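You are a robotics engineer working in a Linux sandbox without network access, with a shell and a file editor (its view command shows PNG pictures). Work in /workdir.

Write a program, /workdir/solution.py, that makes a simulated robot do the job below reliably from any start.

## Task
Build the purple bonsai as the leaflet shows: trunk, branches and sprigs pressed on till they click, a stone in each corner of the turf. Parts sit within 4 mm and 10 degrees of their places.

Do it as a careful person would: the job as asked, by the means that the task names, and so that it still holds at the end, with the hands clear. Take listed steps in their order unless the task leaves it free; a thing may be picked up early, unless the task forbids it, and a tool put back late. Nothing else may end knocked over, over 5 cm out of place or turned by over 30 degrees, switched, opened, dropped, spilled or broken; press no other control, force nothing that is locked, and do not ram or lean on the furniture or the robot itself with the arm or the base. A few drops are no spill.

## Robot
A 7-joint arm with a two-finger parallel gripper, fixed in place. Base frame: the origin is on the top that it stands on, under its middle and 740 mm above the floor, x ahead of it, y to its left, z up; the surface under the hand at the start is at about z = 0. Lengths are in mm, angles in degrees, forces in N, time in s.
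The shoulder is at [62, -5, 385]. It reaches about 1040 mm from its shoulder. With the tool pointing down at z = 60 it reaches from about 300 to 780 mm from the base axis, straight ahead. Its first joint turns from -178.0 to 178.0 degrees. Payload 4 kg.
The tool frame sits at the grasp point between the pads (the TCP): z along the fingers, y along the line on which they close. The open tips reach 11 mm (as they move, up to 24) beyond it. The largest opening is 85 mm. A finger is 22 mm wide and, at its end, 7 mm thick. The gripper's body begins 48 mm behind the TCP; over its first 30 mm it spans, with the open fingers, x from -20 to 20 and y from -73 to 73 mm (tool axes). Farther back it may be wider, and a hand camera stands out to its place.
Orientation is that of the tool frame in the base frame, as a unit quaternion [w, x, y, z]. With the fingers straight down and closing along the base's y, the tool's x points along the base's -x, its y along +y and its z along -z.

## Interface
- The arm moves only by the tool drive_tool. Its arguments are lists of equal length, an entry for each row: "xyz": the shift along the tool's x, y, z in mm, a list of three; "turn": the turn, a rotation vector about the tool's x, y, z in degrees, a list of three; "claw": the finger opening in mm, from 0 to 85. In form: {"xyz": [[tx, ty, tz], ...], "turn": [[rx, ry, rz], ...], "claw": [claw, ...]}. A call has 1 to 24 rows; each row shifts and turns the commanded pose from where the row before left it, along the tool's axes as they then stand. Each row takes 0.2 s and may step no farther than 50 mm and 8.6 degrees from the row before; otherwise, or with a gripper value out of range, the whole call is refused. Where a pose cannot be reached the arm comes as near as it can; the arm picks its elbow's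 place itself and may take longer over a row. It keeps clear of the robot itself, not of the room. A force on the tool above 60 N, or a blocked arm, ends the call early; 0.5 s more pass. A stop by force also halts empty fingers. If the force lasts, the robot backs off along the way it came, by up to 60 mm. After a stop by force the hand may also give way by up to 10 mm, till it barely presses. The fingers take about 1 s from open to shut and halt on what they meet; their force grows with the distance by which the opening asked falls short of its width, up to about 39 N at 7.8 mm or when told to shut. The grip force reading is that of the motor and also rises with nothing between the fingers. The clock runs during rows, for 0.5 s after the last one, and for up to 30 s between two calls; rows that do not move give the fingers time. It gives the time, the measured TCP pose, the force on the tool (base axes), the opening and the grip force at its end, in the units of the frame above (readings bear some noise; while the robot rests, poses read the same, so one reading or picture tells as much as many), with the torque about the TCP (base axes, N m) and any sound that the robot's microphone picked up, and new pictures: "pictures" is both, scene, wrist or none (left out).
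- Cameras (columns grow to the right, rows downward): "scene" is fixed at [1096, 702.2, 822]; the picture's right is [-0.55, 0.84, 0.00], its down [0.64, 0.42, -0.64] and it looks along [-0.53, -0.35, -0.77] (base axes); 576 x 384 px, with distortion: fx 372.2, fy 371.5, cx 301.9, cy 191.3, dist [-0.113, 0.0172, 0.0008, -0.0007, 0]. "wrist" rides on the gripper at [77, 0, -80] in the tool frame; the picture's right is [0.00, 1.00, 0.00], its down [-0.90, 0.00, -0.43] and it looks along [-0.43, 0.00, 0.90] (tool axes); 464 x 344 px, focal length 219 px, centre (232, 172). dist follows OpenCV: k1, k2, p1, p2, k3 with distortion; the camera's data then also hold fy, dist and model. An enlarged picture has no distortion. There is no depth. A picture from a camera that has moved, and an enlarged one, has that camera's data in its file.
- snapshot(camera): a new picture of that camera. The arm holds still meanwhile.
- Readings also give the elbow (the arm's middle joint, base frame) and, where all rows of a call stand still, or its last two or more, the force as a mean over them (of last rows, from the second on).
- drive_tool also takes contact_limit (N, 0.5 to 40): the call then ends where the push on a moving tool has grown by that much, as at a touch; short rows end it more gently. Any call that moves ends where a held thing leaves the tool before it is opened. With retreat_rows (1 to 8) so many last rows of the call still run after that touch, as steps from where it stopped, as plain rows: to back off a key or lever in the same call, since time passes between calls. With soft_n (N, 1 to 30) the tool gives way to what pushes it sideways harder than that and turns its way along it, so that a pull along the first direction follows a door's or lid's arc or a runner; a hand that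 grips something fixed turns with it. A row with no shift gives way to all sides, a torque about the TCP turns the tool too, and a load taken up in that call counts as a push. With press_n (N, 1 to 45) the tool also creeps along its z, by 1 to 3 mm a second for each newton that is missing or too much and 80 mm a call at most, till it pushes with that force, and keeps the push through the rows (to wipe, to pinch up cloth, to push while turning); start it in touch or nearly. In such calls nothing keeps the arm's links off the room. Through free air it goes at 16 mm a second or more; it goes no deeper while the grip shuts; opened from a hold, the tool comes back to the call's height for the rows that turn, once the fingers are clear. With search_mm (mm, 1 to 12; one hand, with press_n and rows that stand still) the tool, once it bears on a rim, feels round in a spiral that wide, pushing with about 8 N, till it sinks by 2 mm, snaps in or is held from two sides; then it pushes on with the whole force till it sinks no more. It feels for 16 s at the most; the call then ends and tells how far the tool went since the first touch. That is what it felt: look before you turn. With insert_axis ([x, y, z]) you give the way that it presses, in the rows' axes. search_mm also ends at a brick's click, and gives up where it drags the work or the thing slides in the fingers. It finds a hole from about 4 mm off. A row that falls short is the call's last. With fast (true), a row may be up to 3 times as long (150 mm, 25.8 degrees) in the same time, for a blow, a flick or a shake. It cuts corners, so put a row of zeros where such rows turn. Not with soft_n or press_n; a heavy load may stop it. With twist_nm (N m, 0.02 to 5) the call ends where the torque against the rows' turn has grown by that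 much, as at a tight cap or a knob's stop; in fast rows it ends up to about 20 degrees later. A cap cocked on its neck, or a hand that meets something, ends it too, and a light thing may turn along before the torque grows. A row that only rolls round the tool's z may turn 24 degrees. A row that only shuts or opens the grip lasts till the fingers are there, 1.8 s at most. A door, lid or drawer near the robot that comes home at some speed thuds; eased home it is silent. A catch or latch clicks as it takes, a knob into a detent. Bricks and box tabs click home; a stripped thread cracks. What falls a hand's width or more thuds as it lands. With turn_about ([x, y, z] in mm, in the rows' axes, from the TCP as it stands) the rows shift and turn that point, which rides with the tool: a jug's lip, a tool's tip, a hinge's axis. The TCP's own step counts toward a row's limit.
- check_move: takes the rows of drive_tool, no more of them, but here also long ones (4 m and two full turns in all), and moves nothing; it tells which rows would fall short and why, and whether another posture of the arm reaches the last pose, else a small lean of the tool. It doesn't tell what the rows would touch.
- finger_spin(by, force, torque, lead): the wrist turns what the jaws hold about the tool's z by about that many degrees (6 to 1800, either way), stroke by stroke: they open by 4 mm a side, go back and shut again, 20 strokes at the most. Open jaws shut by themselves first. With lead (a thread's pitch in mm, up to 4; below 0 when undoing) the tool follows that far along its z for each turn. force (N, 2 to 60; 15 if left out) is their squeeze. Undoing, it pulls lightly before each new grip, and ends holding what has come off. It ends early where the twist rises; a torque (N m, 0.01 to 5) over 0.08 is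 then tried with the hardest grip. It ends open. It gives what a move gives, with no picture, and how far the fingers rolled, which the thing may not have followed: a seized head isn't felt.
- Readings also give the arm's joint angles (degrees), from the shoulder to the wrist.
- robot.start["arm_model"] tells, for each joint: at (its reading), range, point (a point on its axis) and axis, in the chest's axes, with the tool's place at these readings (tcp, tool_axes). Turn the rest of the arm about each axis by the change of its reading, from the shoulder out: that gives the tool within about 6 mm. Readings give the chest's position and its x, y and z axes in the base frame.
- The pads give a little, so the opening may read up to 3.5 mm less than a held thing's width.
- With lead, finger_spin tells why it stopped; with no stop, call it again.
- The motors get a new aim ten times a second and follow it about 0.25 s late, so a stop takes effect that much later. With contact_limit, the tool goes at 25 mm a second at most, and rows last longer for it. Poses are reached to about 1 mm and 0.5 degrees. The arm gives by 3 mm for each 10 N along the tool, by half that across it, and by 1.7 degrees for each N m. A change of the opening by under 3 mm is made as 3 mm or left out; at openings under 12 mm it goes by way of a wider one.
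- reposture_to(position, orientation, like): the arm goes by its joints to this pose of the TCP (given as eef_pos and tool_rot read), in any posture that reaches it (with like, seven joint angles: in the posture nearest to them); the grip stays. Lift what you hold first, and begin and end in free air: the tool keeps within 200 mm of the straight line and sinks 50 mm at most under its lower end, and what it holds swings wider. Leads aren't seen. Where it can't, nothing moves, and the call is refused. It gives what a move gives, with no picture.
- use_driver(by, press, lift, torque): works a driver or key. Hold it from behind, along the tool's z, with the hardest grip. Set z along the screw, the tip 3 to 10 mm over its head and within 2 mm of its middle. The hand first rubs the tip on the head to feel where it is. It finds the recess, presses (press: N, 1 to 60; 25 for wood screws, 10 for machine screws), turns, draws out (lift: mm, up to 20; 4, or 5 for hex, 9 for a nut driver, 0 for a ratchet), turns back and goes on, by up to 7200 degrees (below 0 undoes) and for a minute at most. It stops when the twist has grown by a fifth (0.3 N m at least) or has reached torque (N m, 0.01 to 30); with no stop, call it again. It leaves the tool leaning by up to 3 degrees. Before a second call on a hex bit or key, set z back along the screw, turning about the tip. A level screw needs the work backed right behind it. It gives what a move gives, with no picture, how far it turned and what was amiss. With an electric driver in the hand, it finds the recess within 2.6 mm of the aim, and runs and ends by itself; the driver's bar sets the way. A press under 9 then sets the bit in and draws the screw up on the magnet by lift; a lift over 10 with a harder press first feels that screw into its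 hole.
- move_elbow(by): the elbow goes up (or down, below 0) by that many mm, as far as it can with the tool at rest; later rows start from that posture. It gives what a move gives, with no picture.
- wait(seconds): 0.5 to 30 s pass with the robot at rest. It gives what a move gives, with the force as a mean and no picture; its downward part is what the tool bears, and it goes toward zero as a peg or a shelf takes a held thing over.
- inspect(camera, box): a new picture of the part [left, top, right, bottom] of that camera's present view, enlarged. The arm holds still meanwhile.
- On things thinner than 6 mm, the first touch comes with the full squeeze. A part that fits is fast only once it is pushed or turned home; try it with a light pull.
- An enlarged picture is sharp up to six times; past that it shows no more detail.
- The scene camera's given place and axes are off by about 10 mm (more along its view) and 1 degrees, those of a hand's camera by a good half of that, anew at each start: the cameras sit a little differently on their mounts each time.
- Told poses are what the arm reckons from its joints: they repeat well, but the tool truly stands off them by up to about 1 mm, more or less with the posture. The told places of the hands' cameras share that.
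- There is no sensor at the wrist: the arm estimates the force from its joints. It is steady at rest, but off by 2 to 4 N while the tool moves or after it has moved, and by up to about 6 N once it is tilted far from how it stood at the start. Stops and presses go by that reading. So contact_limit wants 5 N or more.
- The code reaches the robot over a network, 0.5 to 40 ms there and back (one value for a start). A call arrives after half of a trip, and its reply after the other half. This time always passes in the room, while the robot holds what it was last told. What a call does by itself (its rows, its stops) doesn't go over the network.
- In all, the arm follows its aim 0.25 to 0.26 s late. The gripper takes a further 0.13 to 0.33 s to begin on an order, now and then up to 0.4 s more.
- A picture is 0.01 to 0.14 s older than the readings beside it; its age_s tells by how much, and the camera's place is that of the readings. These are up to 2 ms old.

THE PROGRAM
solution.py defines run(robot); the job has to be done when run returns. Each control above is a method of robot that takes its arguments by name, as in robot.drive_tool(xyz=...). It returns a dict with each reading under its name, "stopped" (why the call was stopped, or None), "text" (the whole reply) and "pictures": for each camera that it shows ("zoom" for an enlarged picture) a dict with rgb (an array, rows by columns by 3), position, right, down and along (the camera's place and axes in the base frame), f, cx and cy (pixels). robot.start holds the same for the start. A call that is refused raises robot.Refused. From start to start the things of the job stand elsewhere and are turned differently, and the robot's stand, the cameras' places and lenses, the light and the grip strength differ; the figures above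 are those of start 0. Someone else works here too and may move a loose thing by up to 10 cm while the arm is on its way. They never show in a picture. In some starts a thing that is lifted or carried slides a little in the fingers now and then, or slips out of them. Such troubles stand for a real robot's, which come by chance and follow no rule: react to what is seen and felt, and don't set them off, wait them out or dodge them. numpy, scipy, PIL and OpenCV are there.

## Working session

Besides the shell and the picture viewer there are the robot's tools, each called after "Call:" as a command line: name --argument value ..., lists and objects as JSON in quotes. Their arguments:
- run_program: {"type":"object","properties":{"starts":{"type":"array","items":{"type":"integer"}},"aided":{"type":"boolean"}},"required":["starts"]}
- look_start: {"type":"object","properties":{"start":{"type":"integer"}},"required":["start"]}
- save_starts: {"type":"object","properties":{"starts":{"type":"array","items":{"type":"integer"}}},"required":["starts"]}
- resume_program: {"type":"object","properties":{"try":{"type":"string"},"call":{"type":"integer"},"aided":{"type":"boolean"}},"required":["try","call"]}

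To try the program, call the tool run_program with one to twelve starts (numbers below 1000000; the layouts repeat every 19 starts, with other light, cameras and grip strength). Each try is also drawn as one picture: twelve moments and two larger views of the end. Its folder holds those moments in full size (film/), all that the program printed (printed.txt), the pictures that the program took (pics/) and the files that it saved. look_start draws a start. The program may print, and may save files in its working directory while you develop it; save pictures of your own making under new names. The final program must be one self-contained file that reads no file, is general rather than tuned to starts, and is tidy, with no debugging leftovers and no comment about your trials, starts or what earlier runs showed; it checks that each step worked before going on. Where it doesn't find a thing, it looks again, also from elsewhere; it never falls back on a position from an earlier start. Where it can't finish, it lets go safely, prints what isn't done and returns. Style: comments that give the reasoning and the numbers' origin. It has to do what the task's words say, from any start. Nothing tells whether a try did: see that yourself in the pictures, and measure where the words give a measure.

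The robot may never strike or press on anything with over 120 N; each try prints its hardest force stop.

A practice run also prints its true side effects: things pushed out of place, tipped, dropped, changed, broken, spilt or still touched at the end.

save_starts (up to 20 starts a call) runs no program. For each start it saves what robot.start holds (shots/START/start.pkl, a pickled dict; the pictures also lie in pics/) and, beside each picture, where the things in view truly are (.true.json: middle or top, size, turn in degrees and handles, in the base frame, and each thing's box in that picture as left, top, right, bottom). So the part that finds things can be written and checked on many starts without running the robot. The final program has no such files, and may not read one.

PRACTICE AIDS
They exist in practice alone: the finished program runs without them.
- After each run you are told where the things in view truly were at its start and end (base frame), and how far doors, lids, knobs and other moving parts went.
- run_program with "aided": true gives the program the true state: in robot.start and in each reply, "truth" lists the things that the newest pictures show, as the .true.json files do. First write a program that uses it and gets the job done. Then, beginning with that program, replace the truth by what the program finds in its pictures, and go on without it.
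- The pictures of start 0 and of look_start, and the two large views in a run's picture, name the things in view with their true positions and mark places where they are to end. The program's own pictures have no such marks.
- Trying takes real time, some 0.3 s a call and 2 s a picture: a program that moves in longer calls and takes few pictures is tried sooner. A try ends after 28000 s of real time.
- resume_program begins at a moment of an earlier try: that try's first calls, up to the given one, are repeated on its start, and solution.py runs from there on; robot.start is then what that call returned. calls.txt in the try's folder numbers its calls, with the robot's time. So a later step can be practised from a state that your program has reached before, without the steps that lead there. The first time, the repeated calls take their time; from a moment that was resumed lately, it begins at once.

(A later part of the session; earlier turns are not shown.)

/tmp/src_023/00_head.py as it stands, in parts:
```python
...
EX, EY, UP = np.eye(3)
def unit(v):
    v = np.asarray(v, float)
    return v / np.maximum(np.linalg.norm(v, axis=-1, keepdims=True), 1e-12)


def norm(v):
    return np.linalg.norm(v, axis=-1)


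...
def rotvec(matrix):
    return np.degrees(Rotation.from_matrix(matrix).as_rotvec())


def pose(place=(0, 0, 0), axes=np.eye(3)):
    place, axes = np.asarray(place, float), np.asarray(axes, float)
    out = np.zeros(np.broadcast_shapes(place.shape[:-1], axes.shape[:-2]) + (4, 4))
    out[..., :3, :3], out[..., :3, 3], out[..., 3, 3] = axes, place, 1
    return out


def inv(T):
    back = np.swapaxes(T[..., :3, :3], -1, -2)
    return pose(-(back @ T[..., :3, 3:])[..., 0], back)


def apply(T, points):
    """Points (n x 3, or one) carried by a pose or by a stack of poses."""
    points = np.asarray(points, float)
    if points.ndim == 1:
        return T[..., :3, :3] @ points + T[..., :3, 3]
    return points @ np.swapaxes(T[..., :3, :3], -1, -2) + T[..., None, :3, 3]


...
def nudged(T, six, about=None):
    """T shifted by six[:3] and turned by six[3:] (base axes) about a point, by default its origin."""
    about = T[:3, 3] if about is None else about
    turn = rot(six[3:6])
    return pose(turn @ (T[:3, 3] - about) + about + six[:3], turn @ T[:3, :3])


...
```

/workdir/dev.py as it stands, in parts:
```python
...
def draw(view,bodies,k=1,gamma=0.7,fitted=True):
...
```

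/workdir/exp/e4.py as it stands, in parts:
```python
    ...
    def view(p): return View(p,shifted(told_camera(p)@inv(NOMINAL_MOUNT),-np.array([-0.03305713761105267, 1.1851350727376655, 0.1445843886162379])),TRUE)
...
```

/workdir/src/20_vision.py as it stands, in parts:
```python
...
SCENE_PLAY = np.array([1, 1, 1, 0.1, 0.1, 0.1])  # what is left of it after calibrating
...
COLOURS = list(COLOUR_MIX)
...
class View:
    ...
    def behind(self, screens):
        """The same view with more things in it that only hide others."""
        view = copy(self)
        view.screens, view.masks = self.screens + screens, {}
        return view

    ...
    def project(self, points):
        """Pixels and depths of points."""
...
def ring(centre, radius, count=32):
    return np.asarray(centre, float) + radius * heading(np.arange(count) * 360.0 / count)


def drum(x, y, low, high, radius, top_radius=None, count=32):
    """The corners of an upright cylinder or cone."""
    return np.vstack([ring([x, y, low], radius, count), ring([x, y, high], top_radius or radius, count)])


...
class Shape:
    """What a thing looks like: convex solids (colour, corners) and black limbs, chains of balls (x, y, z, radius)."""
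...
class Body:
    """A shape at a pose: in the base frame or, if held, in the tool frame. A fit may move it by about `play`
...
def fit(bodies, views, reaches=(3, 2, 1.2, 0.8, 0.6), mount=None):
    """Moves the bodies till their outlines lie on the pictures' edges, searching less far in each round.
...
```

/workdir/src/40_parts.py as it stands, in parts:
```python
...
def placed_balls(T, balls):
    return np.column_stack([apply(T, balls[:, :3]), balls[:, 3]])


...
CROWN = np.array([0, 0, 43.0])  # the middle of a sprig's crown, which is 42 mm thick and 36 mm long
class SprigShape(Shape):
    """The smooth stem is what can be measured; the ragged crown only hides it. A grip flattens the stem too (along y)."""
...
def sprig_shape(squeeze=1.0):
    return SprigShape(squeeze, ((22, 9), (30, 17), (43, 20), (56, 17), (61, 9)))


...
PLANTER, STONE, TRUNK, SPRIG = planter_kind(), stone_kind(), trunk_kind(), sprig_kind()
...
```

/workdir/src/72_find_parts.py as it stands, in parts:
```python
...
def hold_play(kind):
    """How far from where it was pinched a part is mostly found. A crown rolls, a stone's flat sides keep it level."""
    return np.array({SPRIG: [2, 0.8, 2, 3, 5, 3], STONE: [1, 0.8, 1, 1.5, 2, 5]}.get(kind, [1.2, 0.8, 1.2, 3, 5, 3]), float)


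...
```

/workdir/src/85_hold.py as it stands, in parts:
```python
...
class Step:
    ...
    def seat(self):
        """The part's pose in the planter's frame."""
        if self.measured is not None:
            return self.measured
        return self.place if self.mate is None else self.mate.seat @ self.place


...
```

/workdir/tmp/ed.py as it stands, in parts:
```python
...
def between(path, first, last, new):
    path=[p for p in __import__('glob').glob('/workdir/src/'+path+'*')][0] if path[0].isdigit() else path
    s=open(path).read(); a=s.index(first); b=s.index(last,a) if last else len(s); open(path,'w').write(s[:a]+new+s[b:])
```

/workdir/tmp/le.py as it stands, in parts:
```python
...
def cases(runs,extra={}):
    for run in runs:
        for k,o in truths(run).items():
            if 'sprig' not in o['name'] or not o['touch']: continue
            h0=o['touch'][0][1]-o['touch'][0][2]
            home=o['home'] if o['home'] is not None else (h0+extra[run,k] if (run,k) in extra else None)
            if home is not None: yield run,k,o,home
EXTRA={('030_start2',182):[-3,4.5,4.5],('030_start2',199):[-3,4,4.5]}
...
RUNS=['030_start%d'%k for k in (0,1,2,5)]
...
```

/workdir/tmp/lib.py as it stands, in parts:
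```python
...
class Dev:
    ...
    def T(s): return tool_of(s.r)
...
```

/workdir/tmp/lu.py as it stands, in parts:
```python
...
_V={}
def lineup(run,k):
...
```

```bash
cd /workdir && sed -n 195,267p src/72_find_parts.py; cat tmp/le.py tmp/lt.py tmp/lu.py tmp/r2.py; cat dev.py
```

```text
    """The branches are much alike, so each place goes to the kind that fits it best."""
    spots = {colour: find_spots(views, colour, level, allowed) for colour in {"green"}.union(*(kind.collars for kind in kinds))}
    found = []
    for part in sorted((part for kind in kinds for part in black_candidates(kind, views, spots, level, allowed)), key=lambda p: -p.rank):
        if all(other.kind is not part.kind and not overlap(part, other) for other in found):
            found.append(part)
    return found


def overlap(a, b):
    return (cKDTree(a.balls[:, :3]).query(b.balls[:, :3])[0] < 7).mean() > 0.15


def hold_play(kind):
    """How far from where it was pinched a part is mostly found. A crown rolls, a stone's flat sides keep it level."""
    return np.array({SPRIG: [2, 0.8, 2, 3, 5, 3], STONE: [1, 0.8, 1, 1.5, 2, 5]}.get(kind, [1.2, 0.8, 1.2, 3, 5, 3]), float)


def presence(part, views):
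    """From -1 to 1, how well the views show a part where it is thought to be."""
    if part.kind is STONE:
        twin = Part(STONE, part.pose, (1, 1, 0.5, 1, 1, 3))
        fit([twin], views)
        return 2 * twin.match - 0.6
    if part.kind is SPRIG:
        return np.mean([crown_votes(view, apply(part.pose, CROWN)[None])[0] for view in views])
    points = apply(part.pose, probes_of(part.kind)[0][1])
    return np.mean([open_mean(view, view.probe("black", points, 6), points) for view in views])


def swung_poses(held, view, pinch):
    """Pinched by a twig or a collar, a black part may swing round by 40 degrees. These poses suit its colours best."""
    six = np.random.default_rng(0).normal(size=(3000, 6)) * [2, 1, 2, 15, 25, 15]
    pivot, turns = apply(inv(held.pose), pinch), rot(six[:, 3:]) @ held.pose[:3, :3]

    def rate(T):
        return black_score(held.kind, view.tool @ T, [view], 4) - 0.03 * norm((apply(T, pivot) - pinch) * [1, 3, 1])

    poses = climb(pose(pinch + six[:, :3] - turns @ pivot, turns), rate, np.array([2, 1, 2, 4, 4, 4]), pivot, seeds=60, rounds=5, tries=30)[0]
    return distinct(poses, 8, 6, 10)


def find_in_hand(held, view, opening):
    """The pads centre a part, but it may roll between them, turn or slide. If it is not found near where it is
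    thought to be, fits start from farther and farther off."""
    kind, play, pinch = held.kind, hold_play(held.kind), np.array([0, 0, tip_depth(opening) - 9])
    if kind is SPRIG:
        held.shape = sprig_shape(min(opening / 40, 1))
        held.pose = pose(held.pose[:3, 3], frame_zy(held.pose[:3, 2], EY))
        pinch = apply(held.pose, CROWN)
    if kind is STONE and opening < 29:  # it has turned its narrow side to the pads
        across = held.pose[:3, 1] * np.sign(held.pose[1, 1])
        held.pose = nudged(held.pose, np.r_[0, -held.middle[1], 0, np.degrees(np.cross(across, EY))], held.middle)
    random, trials = np.random.default_rng(0), []
    for count, scatter in ((1, 0), (8, 1), (20, 2)):
        starts = [nudged(held.pose, six, pinch) for six in scatter * random.normal(size=(count, 6)) * play * [1.5, 0.4, 1.5, 1.7, 1.7, 1.7]]
        if scatter == 1 and kind in BLACK_KINDS:
            starts += swung_poses(held, view, pinch)
        for start in starts:
            trial = Body(held.shape, start, max(1, scatter) * play, True, apply(inv(start), pinch))
            fit([trial], [view], (6, 5, 4, 3, 2, 1.2, 0.8, 0.6))
            moved = np.r_[apply(trial.pose @ inv(held.pose), pinch) - pinch, rotvec(trial.pose[:3, :3] @ held.pose[:3, :3].T)] / play
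            trials.append((trial.match * min(trial.seen / 14, 1) - 0.015 * norm(moved), trial))
        score, best = max(trials, key=lambda trial: trial[0])
        if score > (0.7 if kind is SPRIG else 0.5):
            break
    log("   in hand tries", len(trials), "score %.2f" % score)  # DEV
    if score > 0.25:
        held.pose, held.pivot = best.pose, best.pivot
    held.match, held.seen = best.match, best.seen
    return score > 0.25


from lu import *
from lt import truths
import dev
def cases(runs,extra={}):
    for run in runs:
        for k,o in truths(run).items():
            if 'sprig' not in o['name'] or not o['touch']: continue
            h0=o['touch'][0][1]-o['touch'][0][2]
            home=o['home'] if o['home'] is not None else (h0+extra[run,k] if (run,k) in extra else None)
            if home is not None: yield run,k,o,home
EXTRA={('030_start2',182):[-3,4.5,4.5],('030_start2',199):[-3,4,4.5]}
def evaluate(runs,verbose=True):
    E=[]
    for run,k,o,home in cases(runs,EXTRA):
        job,step,L,views=lineup(run,k); job.arm.mount=inv(views[0].tool)@views[0].pose
        t=job.measure_mates(L['place'],views,30); h=job.held
        H=(t.pose if t.match>0.3 else job.planter.pose)@L['place']@inv(h.pose)
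        # the tool's tilt is kept, so compare positions
        e=home-H[:3,3]; los=unit(apply(views[0].tool,h.pose[:3,3])-views[0].pose[:3,3]); a=unit(los*[1,1,0]); sl=unit(apply(views[0].tool,h.pose[:3,3])-views[1].pose[:3,3])
        E.append([e@a,e@np.cross(UP,a),e[2]])
        if verbose: print(run[-6:],k,o['name'][6:].replace(' on the','').replace(' branch',''),np.array(E[-1]).round(1),h.seen_in,t.seen_in,'losz %.2f'%los[2],'ang %.0f'%angle_between(los,sl),'w%.0f'%L['opening'],'dh %.1f'%((apply(views[0].tool,h.pose[:3,3])-apply(views[0].tool,L['held'][:3,3]))@los),((t.pose-job.planter.pose)@L['place'])[:3,3].round(1))
    E=np.array(E); r=norm(E[:,:2]); print('mean',E.mean(0),'rms',np.sqrt((E**2).mean(0)),'>1.5:',(r>1.5).sum(),'>3:',(r>3).sum(),len(E))
RUNS=['030_start%d'%k for k in (0,1,2,5)]
if __name__=='__main__': evaluate(RUNS)
# ground truth of line-ups: tool position at which the part went home
import re,glob,pickle,sys
import numpy as np
def truths(run):
    R=glob.glob(f'/workdir/runs/{run}*')[0]; out={}; k=None
    for l in open(R+'/log.txt'):
        m=re.search(r'line up.* pic (\d+)',l)
        if m: k=int(m.group(1)); out[k]=dict(touch=[],home=None,name=name); base=None
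        if '=====' in l: name=l.split('===== ')[1].strip(); k=None
        if k is None: continue
        m=re.search(r'-> t\d+ \[([^]]*)\]',l)
        if m: pos=np.array(eval(m.group(1)))
        m=re.search(r'(touch at|pushed to) \[([^]]*)\]',l)
        if m:
            d=np.array(list(map(float,m.group(2).split()))); out[k]['touch'].append((m.group(1),pos,d)); last=pos
        if 'presses' in l and out[k]['home'] is None and 'sprig' in name: out[k]['home']=last-[0,0,1]
        if 'presses' in l or 'TROUBLE' in l: k=None; continue
        if 'snap' in l and out[k]['home'] is None: out[k]['home']=pos
    return out
if __name__=='__main__':
    for run in sys.argv[1:]:
        for k,o in truths(run).items():
            if o['touch']:
                h=o['touch'][0][1]-o['touch'][0][2]
                print(run,k,o['name'],len([t for t in o['touch'] if t[0][0]=='t']),None if o['home'] is None else (o['home']-h).round(1))
from dev import *
_V={}
def lineup(run,k):
    R=glob.glob(f'/workdir/runs/{run}*')[0]
    if run not in _V: _V[run]=resumed(run)
    V=_V[run]; L=pickle.load(open(f'{R}/lineup{k}.pkl','rb'))
    job,steps=loadjob(run,'bench')
    job.planter.pose=L['planter']; job.built=[]
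    for name,seat in L['built']:
        s=[s for s in steps if s.name==name][0]; s.measured=seat; job.built.append(s)
    step=[s for s in steps if s.name==L['step']][0]
    h=Part(step.kind,L['held'],hold_play(step.kind)); h.held=True; h.pivot=L['pivot']
    if step.kind is SPRIG: h.shape=sprig_shape(min(L['opening']/40,1))
    job.held=h
    views=[copy(V[k]),copy(V[k+1])]
    return job,step,L,views
if __name__=='__main__':
    ims=[]
    for k in map(int,sys.argv[2:]):
        job,step,L,views=lineup(sys.argv[1],k)
        t=job.measure_mates(L['place'],views,30)
        print(k,L['opening'],job.held.pose[:3,3]-L['held'][:3,3],job.held.seen_in,t.seen_in, 'los',unit(apply(views[0].tool,job.held.pose[:3,3])-views[0].pose[:3,3]),unit(apply(views[0].tool,job.held.pose[:3,3])-views[1].pose[:3,3]))
        row=[]
        for v in views:
            im=show(draw(v,[job.held,t]))
            if v.fixed:
                u=v.project(apply(L['planter']@L['place'],[0,0,19]))[0].astype(int); im=cv2.resize(np.pad(im,((200,200),(200,200),(0,0)))[u[1]+200-86:u[1]+200+86,u[0]+200-116:u[0]+200+116],(464,344),interpolation=cv2.INTER_CUBIC)
            row.append(im)
        ims.append(np.hstack(row))
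    cv2.imwrite('tmp/a.png',np.vstack(ims))
from dev import *
import sys
job,steps=loadjob('030_start0',sys.argv[1])
arm=job.arm; ob=job.obstacles(); kin=job.kin
goal=np.array(eval(sys.argv[2]),float); start=arm.joints; load_=job.held.balls; opening=round(arm.opening)
def gaps(q):
    tools=kin.forward(q)
    return np.array([ob.hand_gap(tools,opening,25),ob.arm_gap(kin,q),ob.load_gap(tools,load_),job.to_edge(tools[:,:3,3])]).T,tools[:,:3,3]
print(gaps(np.array([start,goal])))
t=time.time(); print(find_route(kin,ob,start,goal,opening,load_),time.time()-t)
random=np.random.default_rng(0)
count,scatter=50,10
share = np.r_[np.zeros(count // 4), np.ones(count // 4), random.random(count // 2)]
cloud = start + share[:, None] * (goal - start)
cloud += random.normal(0, scatter, cloud.shape) * (0.15 + 4 * share * (1 - share))[:, None]
tools = kin.forward(cloud) @ pose(np.outer(random.uniform(0, 80, len(cloud)), -UP))
cloud = kin.refine(shifted(tools, np.outer(random.uniform(0, 10 * scatter + 130, len(cloud)), UP)), cloud, 4)[0]
g,p=gaps(cloud)
for k in range(24):
    a=start if k<12 else goal
    G,P=gaps(np.linspace(a,cloud[k],20))
    print(p[k].round(),g[k].round(),kin.slack(cloud[k]).round(),G[:6,:3].min(1).round(1),G[:,:3].min().round(1))
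# offline helpers
import sys,os,glob,pickle,json,time
src=''.join(open(f).read() for f in sorted(glob.glob('/workdir/src/*.py')))
exec(compile(src,'src','exec'),globals())
from mont import mont
np.set_printoptions(precision=2,suppress=True,linewidth=170)
def logview(p,mount=None,bias=0):
    if p['cam']=='scene': return View(p,Body(Shape([]),np.eye(4)))
    tool=shifted(told_camera(p)@inv(NOMINAL_MOUNT),-np.asarray(bias))
    return View(p,hand_body(p['grip']),tool,NOMINAL_MOUNT if mount is None else mount)
def draw(view,bodies,k=1,gamma=0.7,fitted=True):
    keep=view.pose,view.tool
    if fitted and hasattr(view,'fitted'):
        if not view.fixed: view.tool=view.fitted@inv(view.pose)@view.tool
        view.pose=view.fitted
    im=(255*(view.rgb[...,::-1]/255)**gamma).astype(np.uint8)
    im=cv2.resize(im,None,fx=k,fy=k,interpolation=cv2.INTER_CUBIC)
    o=outline(view,bodies,3)
    if o is not None:
        for u in view.project(o['point'])[0]:
            u=(u+.5)*k-.5; im[int(round(u[1])),int(round(u[0]))]=(255,255,0)
            if k>1: im[int(round(u[1])),int(round(u[0]))-1]=(255,255,0)
    view.pose,view.tool=keep
    return im
def six(M,N=None): 
    N=NOMINAL_MOUNT if N is None else N
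    return np.r_[M[:3,3]-N[:3,3],rotvec(M[:3,:3]@N[:3,:3].T)]
def baviews(R,tags):
    ba=pickle.load(open('/workdir/tmp/ba.pkl','rb'))[R]
    L=[p for p in pickle.load(open(f'/workdir/runs/{R}/log.pkl','rb')) if p['cam']=='wrist']
    V=[]
    for p,C in zip(L,ba['cams']):
        if p['tag'] in tags: V.append(View(p,hand_body(p['grip']),C@inv(ba['mount']),ba['mount']))
    return V
def shapefit(make,theta,sigma,sets,reaches,extra=None,hand=hand_body,view_play=ARM_PLAY,verbose=True):
    """sets: list of (body,views[,others]); joint GN over theta, body poses, view jitter + dilation"""
    theta=np.array(theta,float); t0=theta.copy(); nt=len(theta); sigma=np.broadcast_to(sigma,theta.shape)
    allv=[v for s in sets for v in s[1]]; cam0={id(v):(v.pose,v.tool) for v in allv}; jit={id(v):np.zeros(7) for v in allv}
    for reach in reaches:
        shape=make(theta); alts=[make(theta+0.05*np.eye(nt)[k]) for k in range(nt)]
        N=nt+6*len(sets)+7*len(allv); H=np.zeros((N,N)); g=np.zeros(N)
        H[range(nt),range(nt)]=sigma**-2.; g[:nt]=(t0-theta)/sigma**2
        if extra:
            e0=extra(theta); E=np.array([(extra(theta+0.05*np.eye(nt)[k])-e0)/0.05 for k in range(nt)]).T; H[:nt,:nt]+=E.T@E; g[:nt]-=E.T@e0
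        c=nt+6*len(sets); errs=[]
        for si,s in enumerate(sets):
            b=s[0]; b.shape=shape; sl=slice(nt+6*si,nt+6*si+6); H[sl,sl]+=np.diag(b.play**-2.)
            for v in s[1]:
                pl=np.r_[view_play,0.4]; H[c:c+7,c:c+7]+=np.diag(pl**-2.); g[c:c+7]-=jit[id(v)]/pl**2
                o=measure_outline(v,[b]+(list(s[2]) if len(s)>2 else []),reach)
                if o is not None:
                    o={k:x[o['body']==0] for k,x in o.items()}; T=b.placed(v); eye=apply(inv(T),v.pose[:3,3]); n=len(o['offset'])
                    def pts(sh):
                        P=[p[1] for p in sh.pieces(eye)]; st=np.cumsum([0]+[len(p) for p in P])[o['piece']]; P=np.vstack(P)
                        return P[st+o['corners'][:,0]]*(1-o['share'][:,None])+P[st+o['corners'][:,1]]*o['share'][:,None]
                    if n:
                        p0=pts(shape); pull=o['pull']@T[:3,:3]; J=np.zeros((n,N))
                        for k in range(nt): J[:,k]=np.sum((pts(alts[k])-p0)*pull,1)/0.05
                        J[:,sl]=twist_rows(o,slice(None),T[:3,3],v.tool[:3,:3] if b.held else np.eye(3))
                        if not b.held: J[:,c:c+6]=-twist_rows(o,slice(None),v.pose[:3,3])
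                        J[:,c+6]=1; e=o['offset']-jit[id(v)][6]; wd=np.maximum(.3*reach*o['scale'],.5); w=o['clear']/(1+(e/wd)**2)**2/np.maximum(wd,1)**2
                        H+=J.T@(J*w[:,None]); g+=J.T@(w*e); errs+=list((e/o['scale'])[o['clear']>.5])
                c+=7
        d=np.linalg.solve(H,g); theta+=d[:nt]; c=nt+6*len(sets)
        for si,s in enumerate(sets):
            s[0].pose=nudged(s[0].pose,d[nt+6*si:nt+6*si+6])
            for v in s[1]:
                jit[id(v)]+=d[c:c+7]; c+=7; C,Tl=cam0[id(v)]; v.pose=nudged(C,jit[id(v)])
                if Tl is not None: v.tool=v.pose@inv(C)@Tl
    if verbose: print('median err mm',np.median(np.abs(errs)),len(errs),'dil',np.mean([j[6] for j in jit.values()]),'jit',np.std([j[:6] for j in jit.values()],0))
    for s in sets: s[0].shape=make(theta)
    return theta,np.sqrt(np.diag(np.linalg.inv(H)))[:nt]
def rect(v,T,xr,yr,res,grid=10,gamma=1):
    X,Y=np.meshgrid(np.arange(*xr,res),np.arange(yr[1],yr[0],-res)); P=np.stack([X,Y,0*X],-1)@T[:3,:3].T+T[:3,3]
    im=(255*(sample(v.rgb,v.project(P)[0],0)[...,::-1]/255)**gamma).astype(np.uint8).copy()
    if grid:
        for x in np.arange(np.ceil(xr[0]/grid)*grid,xr[1],grid): u=int((x-xr[0])/res); im[::2,u]=(255,255,0); cv2.putText(im,'%d'%x,(u,10),0,.33,(0,0,255))
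        for y in np.arange(np.floor(yr[1]/grid)*grid,yr[0],-grid): u=int((yr[1]-y)/res); im[u,::2]=(255,255,0); cv2.putText(im,'%d'%y,(0,u),0,.33,(0,0,255))
    return im
def tri(views,pix):
    A=np.zeros((3,3)); b=np.zeros(3)
    for v,u in zip(views,pix):
        r=v.rays(np.array(u,float)); P=np.eye(3)-np.outer(r,r); A+=P; b+=P@v.pose[:3,3]
    X=np.linalg.solve(A,b); return X,[round(float(norm(v.project(X)[0]-u)),1) for v,u in zip(views,pix)]
def lines(im,view,pts,col=(0,255,255),closed=True,k=1):
    uv,z=view.project(np.array(pts,float))
    if (z>5).all(): cv2.polylines(im,[np.round(((uv+.5)*k-.5)*16).astype(np.int32)],closed,col,1,cv2.LINE_AA,4)

class FakeRobot:
    def __init__(s,start): s.start=start
def start_arm(n): return Arm(FakeRobot(pickle.load(open(f'/workdir/shots/{n}/start.pkl','rb'))))
KIN=start_arm(0).kin
def truth(n):
    T={}
    for f in glob.glob(f'/workdir/shots/*/pics/*.true.json'):
        if int(f.split('/')[3])%19==n%19:
            for t in json.load(open(f))['things']: T[(t['name'],tuple(t['centre']))]=t
    return list(T.values())
def runviews(R,mount=None,only=None):
    R=glob.glob(f'/workdir/runs/{R}*')[0] if not R.startswith('/') else R
    M=pickle.load(open(R+'/views.pkl','rb')); F=sorted([f for f in glob.glob(R+'/pics/*.png') if int(os.path.basename(f).split('_')[0])>0],key=lambda f:int(os.path.basename(f).split('_')[0])); V=[]
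    for k,(m,f) in enumerate(zip(M,F)):
        if only is not None and k+1 not in only: V.append(None); continue
        p=dict(m,rgb=cv2.imread(f)[...,::-1])
        if m['tool'] is None: v=View(p,robot_body(KIN,m['q'],m['opening']),m['arm_tool']); v.pose=m['pose']
        else: v=View(p,hand_body(m['opening']),m['tool'],inv(m['tool'])@m['pose'] if mount is None else mount)
        v.tag=m['tag']; v.number=k+1; v.meta=m; V.append(v)
    return V
SURV={0:'010_start0',3:'010_start3',6:'010_start6',9:'009_start9',10:'010_start10',12:'010_start12',16:'010_start16',18:'010_start18'}
def survey(n,R=None):
    R='/workdir/runs/'+(R or SURV[n]); B=pickle.load(open(R+'/bench.pkl','rb'))
    return B,runviews(R,B['mount'])
def resumed(R):
    """views of a (possibly resumed) run: the last len(views) pictures"""
    R=glob.glob(f'/workdir/runs/{R}*')[0]; M=pickle.load(open(R+'/views.pkl','rb'))
    F=sorted([f for f in glob.glob(R+'/pics/*.png') if int(os.path.basename(f).split('_')[0])>0],key=lambda f:int(os.path.basename(f).split('_')[0]))
    class L(dict):
        def __missing__(s,k):
            m=M[k-1]
            for f in F[max(k-1+len(F)-len(M)-3,0):]:
                rgb=cv2.imread(f)[...,::-1]
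                if int(rgb.sum())==m['sum']: break
            else: raise KeyError(k)
            p=dict(m,rgb=rgb)
            if m['tool'] is None: v=View(p,robot_body(KIN,m['q'],m['opening']),m['arm_tool']); v.pose=m['pose']
            else: v=View(p,hand_body(m['opening']),m['tool'],inv(m['tool'])@m['pose'])
            v.tag=m['tag']; v.number=k; v.meta=m; v.file=f; s[k]=v; return v
    V=L(); V.tags=[m['tag'] for m in M]; return V
exec(open('/workdir/exp/state.py').read(),globals())
def loadjob(R,name):
    R=glob.glob(f'/workdir/runs/{R}*')[0]; S=pickle.load(open(f'{R}/{name}.pkl','rb')); steps=leaflet_steps()
    return load(FakeRobot(S.get('reading',S['start'])),f'{R}/{name}.pkl',steps),steps
def show(im,k=2):
    m=(im==(255,255,0)).all(-1); im[cv2.dilate(m.astype(np.uint8),np.ones((k,k)))>0]=(255,255,0); return im
```

```bash
cd /workdir && time python tmp/le.py
```

```text
start0 123 1 forked [-0.5 -0.2 -0. ] [70 23] [83 41] losz -0.58 ang 107 w44 dh -2.2 [ 1.9  1.4 -0.3]
start0 137 2 forked [-0.   0.5  0.4] [130  11] [47 33] losz -0.00 ang 75 w42 dh 0.5 [-0.   1.7  0.7]
start0 164 3 forked [ 0.3 -0.7 -0.2] [45 23] [77 49] losz -0.25 ang 93 w32 dh -2.6 [ 0.7 -0.2  0.3]
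start0 172 1 trunk [ 1.6  0.3 -0.9] [77  8] [68 55] losz -0.20 ang 108 w33 dh -1.0 [-0.9 -0.3  1.2]
start0 183 1 long [0.3 0.2 1.7] [132   9] [80 40] losz -0.01 ang 76 w42 dh -0.9 [0.2 0.6 1.8]
start0 191 2 long [ 1.7 -0.4 -0. ] [68  9] [78 42] losz 0.09 ang 83 w32 dh -3.6 [-0.3  1.3  1.1]
start0 203 3 long [ 0.2 -0.1 -0.7] [62 17] [20 41] losz -0.61 ang 30 w32 dh 0.1 [-0.4 -0.5  0.2]
start0 211 1 short [ 1.  -0.2  0.8] [20 22] [46 51] losz 0.38 ang 123 w31 dh 1.0 [-0.1 -0.8 -0.4]
start0 219 2 short [-0.9 -0.   0.5] [80 16] [24 32] losz -0.21 ang 67 w43 dh -3.0 [ 0.8 -0.1  0.4]
start1 136 1 forked [ 0.8  0.1 -1.6] [72 10] [63 50] losz -0.42 ang 82 w33 dh -1.1 [ 1.   2.7 -0.6]
start1 144 2 forked [ 3.7 -0.2  1.1] [141   4] [53 22] losz 0.04 ang 92 w32 dh -3.2 [ 1.8  2.7 -0.3]
start1 169 3 forked [ 0.7 -0.   0.5] [ 1 18] [70 45] losz -0.16 ang 98 w33 dh -3.3 [ 0.9  2.6 -0.4]
start1 183 1 trunk [ 0.5 -0.1  0.5] [58 14] [60 33] losz 0.39 ang 121 w32 dh -2.2 [ 1.7  1.1 -1.2]
start1 196 1 long [ 5.6 -0.3 -2.1] [76  9] [95 17] losz -0.22 ang 98 w33 dh -1.2 [-1.1 -0.9  0.6]
start1 204 2 long [ 4.3 -0.2  0.7] [83  6] [65 30] losz 0.08 ang 96 w32 dh -1.7 [-0.7  3.9 -0.4]
start1 212 3 long [-1.1  0.3  1.4] [63  0] [ 0 18] losz -0.56 ang 45 w33 dh 1.2 [ 0.  -0.3  0. ]
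start1 222 1 short [-0.2  0.1 -0. ] [76 13] [82 50] losz -0.40 ang 81 w44 dh -2.8 [1.6 0.4 0.4]
start1 236 2 short [-0.4 -0.3  0.5] [79  9] [47 34] losz -0.39 ang 82 w44 dh -2.9 [0.9 1.3 0.6]
start1 244 3 short [-0.   1.   1.9] [40 20] [0 0] losz -0.35 ang 100 w44 dh -0.6 [ 2.1  0.6 -0.3]
start2 126 1 forked [0.4 1.  3.9] [56 18] [72 28] losz -0.61 ang 35 w32 dh 0.4 [-1.8  0.7 -0.2]
start2 136 2 forked [ 4.1 -0.8 -0.2] [118   0] [47  0] losz 0.02 ang 43 w33 dh 0.4 [-2.3  1.2  0.5]
start2 144 3 forked [2.1 0.  0. ] [36  0] [70  0] losz 0.36 ang 65 w32 dh -0.6 [-1.8 -0.6  0. ]
start2 152 1 trunk [1.1 0.2 0.1] [58  0] [73  0] losz 0.37 ang 61 w32 dh -1.2 [-3.1 -0.   0.1]
start2 160 1 long [-0.8  0.6  3.4] [137   0] [39  0] losz -0.02 ang 43 w31 dh -1.7 [-2.2 -1.6  0.9]
start2 168 2 long [0.2 0.6 4.2] [65  9] [101  41] losz -0.40 ang 108 w31 dh 2.5 [-1.7  2.9  0.8]
start2 182 3 long [-4.4 -2.5  4. ] [64 19] [ 3 45] losz -0.64 ang 39 w44 dh -0.5 [-0.7 -1.4  0.2]
start2 199 3 long [-3.9 -2.7  4.2] [65 19] [ 2 45] losz -0.64 ang 39 w44 dh -2.1 [-0.2 -1.3  0.2]
start5 120 1 forked [ 1.1  0.2 -0.8] [73 20] [51 51] losz -0.23 ang 83 w32 dh -1.6 [ 0.4  0.8 -0.6]
start5 128 2 forked [ 0.5  0.7 -0.2] [ 0 16] [ 0 43] losz -0.24 ang 120 w42 dh -1.0 [-0.   0.6 -0. ]
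start5 136 3 forked [ 0.6 -0.6  4.1] [38 16] [66 52] losz 0.35 ang 109 w32 dh -0.0 [ 0.3  0.7 -0.2]
start5 146 1 trunk [ 2.  -0.2  1.2] [129   8] [60 58] losz 0.04 ang 96 w44 dh -1.3 [-0.   1.4 -0.2]
start5 154 1 long [ 0.2 -0.5 -1.2] [64 21] [99 50] losz -0.42 ang 104 w32 dh 1.4 [-0.6  0.5  0.4]
start5 162 2 long [-0.5 -0.1 -1.8] [53 17] [20 34] losz -0.43 ang 95 w32 dh 2.5 [0.8 1.6 0.4]
start5 174 3 long [ 0.8 -0.3 -1.1] [60 19] [60 26] losz -0.63 ang 80 w33 dh -1.0 [ 0.1 -0.3  0.1]
start5 182 1 short [ 1.  -0.7  0.5] [45 14] [38 70] losz 0.32 ang 114 w32 dh -1.5 [-0.2  0.5 -0.4]
start5 190 2 short [ 0.4 -0.1  0.5] [74 16] [81 35] losz -0.43 ang 88 w43 dh -1.1 [-0.4  0.5  0.2]
start5 211 3 short [ 0.3 -0.2  0.6] [69 21] [60 62] losz -0.44 ang 88 w44 dh -1.2 [0.  0.4 0.3]
mean [ 0.62 -0.15  0.7 ] rms [1.95 0.74 1.82] >1.5: 10 >3: 6 37
real	0m14.616s
user	0m15.122s
sys	0m0.176s
```

```bash
cd /workdir && python tmp/lu.py 030_start2 182 136 && cp tmp/a.png tmp/b.png && python tmp/lu.py 030_start1 169 196 244
```

```text
182 43.7 [ 0.23  0.05 -0.4 ] [64 19] [ 3 45] los [-0.02 -0.77 -0.64] [ 0.6  -0.51 -0.62]
136 32.8 [0.03 0.01 0.4 ] [118   0] [47  0] los [ 0.46 -0.89  0.02] [ 0.57 -0.55 -0.61]
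169 33.1 [ 1.87 -0.72 -2.8 ] [ 1 18] [70 45] los [ 0.74 -0.65 -0.16] [-0.66 -0.36 -0.66]
196 32.7 [ 0.38  0.01 -1.19] [76  9] [95 17] los [-0.    0.98 -0.22] [-0.54 -0.31 -0.78]
244 44.1 [-1.69  0.04 -1.31] [40 20] [0 0] los [ 0.81 -0.47 -0.35] [-0.68 -0.31 -0.66]
```

View /workdir/tmp/b.png

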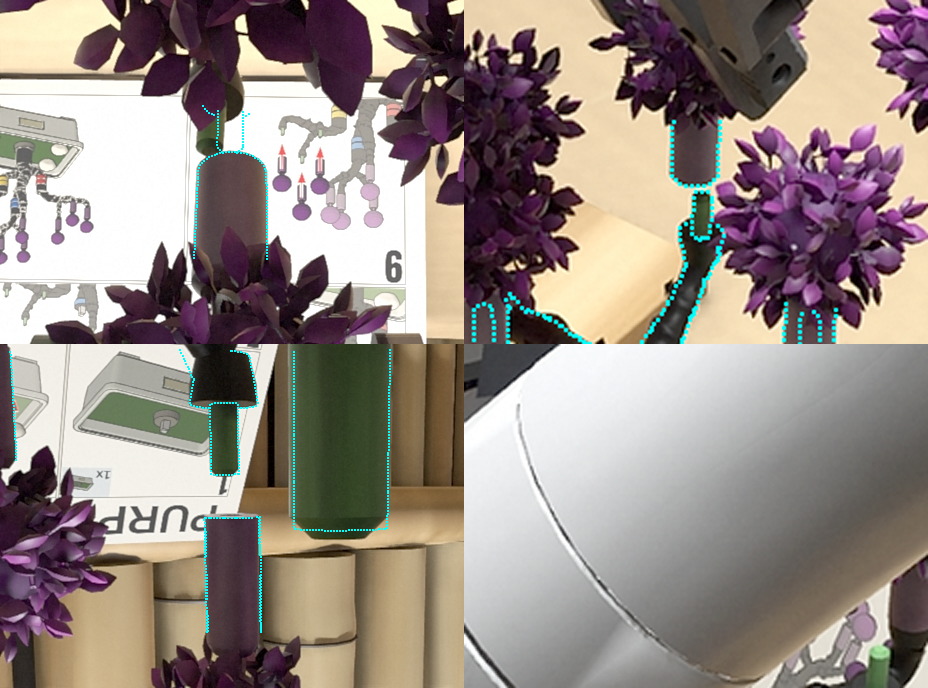

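View /workdir/tmp/a.png

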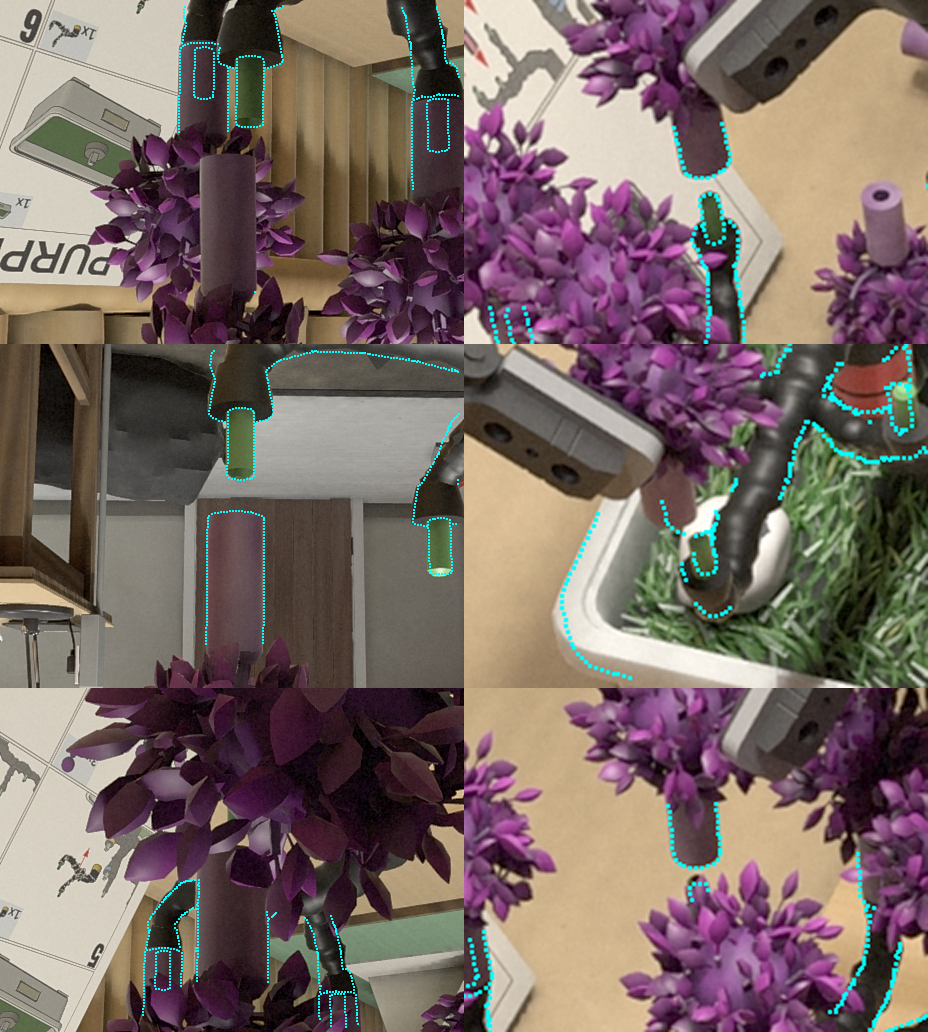

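```bash
cd /workdir && cat tmp/ed.py && cat > tmp/e1.py <<'EOF'
from ed import *
between('40','class SprigShape(Shape):','''    return SprigShape(squeeze, ((22, 9), (30, 17), (43, 20), (56, 17), (61, 9)))
''','''def sprig_shape(squeeze=1.0):
    """The smooth stem is what can be measured; the ragged crown only hides it. A grip flattens the stem too (along y)."""
    crown = [ring([0, 0, z], radius, 16) for z, radius in ((21, 12), (28, 22), (43, 26), (58, 21), (65, 9))]
    return Shape([("lilac", drum(0, 0, 0, 24, 5.9) * [1, squeeze, 1]), ("hidden", np.vstack(crown))])
''')
EOF
cp src/40_parts.py tmp/40_staves.py; cd tmp && python e1.py; cd ..; sed -n '/^CROWN/,/^def sprig_kind/p' src/40_parts.py
cat > tmp/le3.py <<'EOF'
from le import *
import le
def assembly2(self, play, pivot=(0,0,0), slim=1.0):
    solids, limbs = [(COLOURS[colour], corners) for colour, corners in PLANTER.shape.solids], []
    capped=[s.seat[:3,3] for s in self.built if s.kind is SPRIG]
    for step in self.built:
        shape = step.kind.shape
        for colour,corners in shape.solids:
            if step.kind is SPRIG and COLOURS[colour]=='hidden': corners=CROWN+(corners-CROWN)*slim
            c=apply(step.seat,corners)
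            if COLOURS[colour]=='green' and any(norm(c.mean(0)-p)<12 for p in capped): continue
            solids.append(("hidden" if step.kind is STONE else COLOURS[colour], c))
        limbs += [placed_balls(step.seat, limb) for limb in shape.limbs]
    return Body(Shape(solids, limbs), self.planter.pose, play, pivot=pivot)
def mates(self, place, views, radius, earlier, slim=1.0, starts=(0,), ws=1.0, useprev=True):
    held, scene = self.held, views[1]
    target = assembly2(self,(2, 2, 0.7, 0.2, 0.2, 0.7), place[:3, 3],slim)
    fit([target], [view.behind([held]) for view in views[:1]], (5, 3, 2, 1.2))
    registered = scene.behind([held])
    registered.play = 2 * SCENE_PLAY
    fit([Body(target.shape, target.pose)], [registered], (6, 4, 2.5, 1.5, 1))
    scene.pose, scene.play = registered.fitted, SCENE_PLAY / 2
    target.play, target.focus = 0.6 * target.play, radius
    held.play = hold_play(held.kind)
    V=views+([earlier] if useprev and earlier is not None else [])
    los=unit(held.pose[:3,3]-self.arm.mount[:3,3]); T=[]
    for s in starts:
        h,t=copy(held),copy(target)
        arm_=held.pose[:3,3]-apply(held.pose,CROWN)
        h.pose=nudged(held.pose,np.r_[0.5*s*los,np.degrees(np.cross(arm_,0.5*s*los))/43**2],apply(held.pose,CROWN))
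        fit([h,t],V,(6,5,4,3,2,1.2,0.8,0.6) if s==0 else (3,2,1.2,0.8,0.6))
        T.append((h.seen_in[1]+ws*10*h.match-0.3*abs(s),h,t))
    _,self.held,t=max(T,key=lambda x:x[0])
    return t
def ev(verbose=False,**kw):
    E=[]
    for run,k,o,home in cases(RUNS,EXTRA):
        job,step,L,views=lineup(run,k); job.arm.mount=inv(views[0].tool)@views[0].pose
        import lu
        p=lu._V[run][k-1]; p=copy(p) if p.tag=='held' and abs(p.meta['opening']-L['opening'])<3 else None
        t=mates(job,L['place'],views,30,p,**kw); h=job.held
        H=(t.pose if t.match>0.3 else job.planter.pose)@L['place']@inv(h.pose)
        e=home-H[:3,3]; los=unit(apply(views[0].tool,h.pose[:3,3])-views[0].pose[:3,3]); a=unit(los*[1,1,0])
        E.append([e@a,e@np.cross(UP,a),e[2]])
        if verbose and norm(E[-1][:2])>1.4: print(run[-6:],k,np.array(E[-1]).round(1),h.seen_in,t.seen_in,'losz %.2f'%los[2],'%.2f'%t.match)
    E=np.array(E); r=norm(E[:,:2]); print(kw,'mean',E.mean(0),'rms',np.sqrt((E**2).mean(0)),'>1.5:',(r>1.5).sum(),'>3:',(r>3).sum(),len(E))
if __name__=='__main__':
    ev(useprev=False); ev(); ev(slim=0.75); ev(True,slim=0.75,starts=(0,-4,4))
EOF
python tmp/le3.py
```

```text
def sub(path, old, new, count=1):
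    path=[p for p in __import__('glob').glob('/workdir/src/'+path+'*')][0] if path[0].isdigit() else path
    s=open(path).read(); assert s.count(old)>=1, (path, old); assert count==0 or s.count(old)==1,(path,'twice',old); open(path,'w').write(s.replace(old,new))
def between(path, first, last, new):
    path=[p for p in __import__('glob').glob('/workdir/src/'+path+'*')][0] if path[0].isdigit() else path
    s=open(path).read(); a=s.index(first); b=s.index(last,a) if last else len(s); open(path,'w').write(s[:a]+new+s[b:])
CROWN = np.array([0, 0, 43.0])  # the middle of a sprig's crown, which is 42 mm thick and 36 mm long


def sprig_shape(squeeze=1.0):
    """The smooth stem is what can be measured; the ragged crown only hides it. A grip flattens the stem too (along y)."""
    crown = [ring([0, 0, z], radius, 16) for z, radius in ((21, 12), (28, 22), (43, 26), (58, 21), (65, 9))]
    return Shape([("lilac", drum(0, 0, 0, 24, 5.9) * [1, squeeze, 1]), ("hidden", np.vstack(crown))])
    return SprigShape(squeeze, ((22, 9), (30, 17), (43, 20), (56, 17), (61, 9)))


def sprig_kind():
{'useprev': False} mean [ 0.51 -0.15  0.88] rms [1.9  0.84 1.92] >1.5: 9 >3: 6 37
{} mean [ 0.49 -0.16  0.71] rms [1.95 0.85 1.84] >1.5: 10 >3: 5 37
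{'slim': 0.75} mean [ 0.46 -0.03  0.7 ] rms [1.74 0.46 1.83] >1.5: 10 >3: 3 37
start0 172 [ 1.8  0.4 -1. ] [74 10 44] [68 56  0] losz -0.20 0.79
start1 144 [ 2.6 -0.1  1.9] [65 10 42] [52 23  0] losz 0.04 0.60
start1 196 [ 5.7 -0.3 -2.2] [74  6 45] [94 16 41] losz -0.22 0.77
start1 204 [ 4.2 -0.1  0.9] [44  2 40] [59 30  0] losz 0.08 0.68
start1 244 [1.  1.3 1. ] [37 14 41] [0 2 0] losz -0.37 0.25
start2 136 [ 4.2  0.1 -0.6] [68  0 44] [47  0  0] losz 0.02 0.51
start2 144 [2.2 0.1 0.1] [32  0 35] [70  0  0] losz 0.36 0.75
start2 160 [-1.7  0.3  2.5] [67  0 43] [41  0  0] losz -0.02 0.45
start2 182 [-2.8 -1.   4.6] [57 12 32] [ 6 44  3] losz -0.64 0.36
start2 199 [-3.3 -3.   4.8] [59 18 33] [ 1 42  1] losz -0.64 0.30
{'slim': 0.75, 'starts': (0, -4, 4)} mean [ 0.42 -0.07  0.72] rms [1.78 0.64 1.88] >1.5: 10 >3: 4 37
```

```bash
cd /workdir && python - <<'EOF'
import re
s=open('src/40_parts.py').read()
s=s.replace("    return SprigShape(squeeze, ((22, 9), (30, 17), (43, 20), (56, 17), (61, 9)))\n","")
open('src/40_parts.py','w').write(s)
EOF
cat > tmp/le4.py <<'EOF'
from le3 import *
import lu
ims=[]
for run,k in (('030_start1',196),('030_start1',204),('030_start1',144)):
    row=[]
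    for st in ((0,),(4,),(7,)):
        job,step,L,views=lineup(run,k); job.arm.mount=inv(views[0].tool)@views[0].pose
        t=mates(job,L['place'],views,30,copy(lu._V[run][k-1]),slim=.75,starts=st); h=job.held; v=views[1]
        print(k,st,h.seen_in,'%.2f'%h.match,(h.pose-L['held'])[:3,3],rotvec(h.pose[:3,:3]@L['held'][:3,:3].T))
        im=draw(v,[h,t],k=2,gamma=1)
        u=(2*v.project(apply(L['planter']@L['place'],[0,0,22]))[0]).astype(int); row.append(np.pad(im,((200,200),(200,200),(0,0)))[u[1]+200-130:u[1]+200+130,u[0]+200-150:u[0]+200+150])
    ims.append(np.hstack(row))
cv2.imwrite('tmp/a.png',np.vstack(ims))
EOF
python tmp/le4.py
```

```text
196 (0,) [74  6 45] 0.99 [ 0.39  0.01 -1.12] [-0.57  0.62 -0.32]
196 (4,) [70  4 37] 0.96 [-2.05 -0.06  4.16] [-0.26 -3.13 -0.17]
196 (7,) [67  6 36] 0.96 [-3.31 -0.1   6.86] [-0.08 -5.11 -0.08]
204 (0,) [44  2 40] 0.90 [-0.57 -0.02  0.37] [ 0.13 -0.67 -0.18]
204 (4,) [46  0 39] 0.84 [-2.03 -0.1   4.23] [ 0.1  -4.46 -0.25]
204 (7,) [46  4 35] 0.88 [-2.74 -0.12  6.25] [ 0.09 -4.1  -0.16]
144 (0,) [65 10 42] 0.95 [ 1.04  0.07 -3.35] [-0.13  2.54  0.07]
144 (4,) [66  2 43] 0.90 [-0.95 -0.03  3.03] [ 0.   -3.03  0.04]
144 (7,) [65  1 42] 0.89 [-1.72 -0.07  4.98] [ 0.02 -3.26  0.03]
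```

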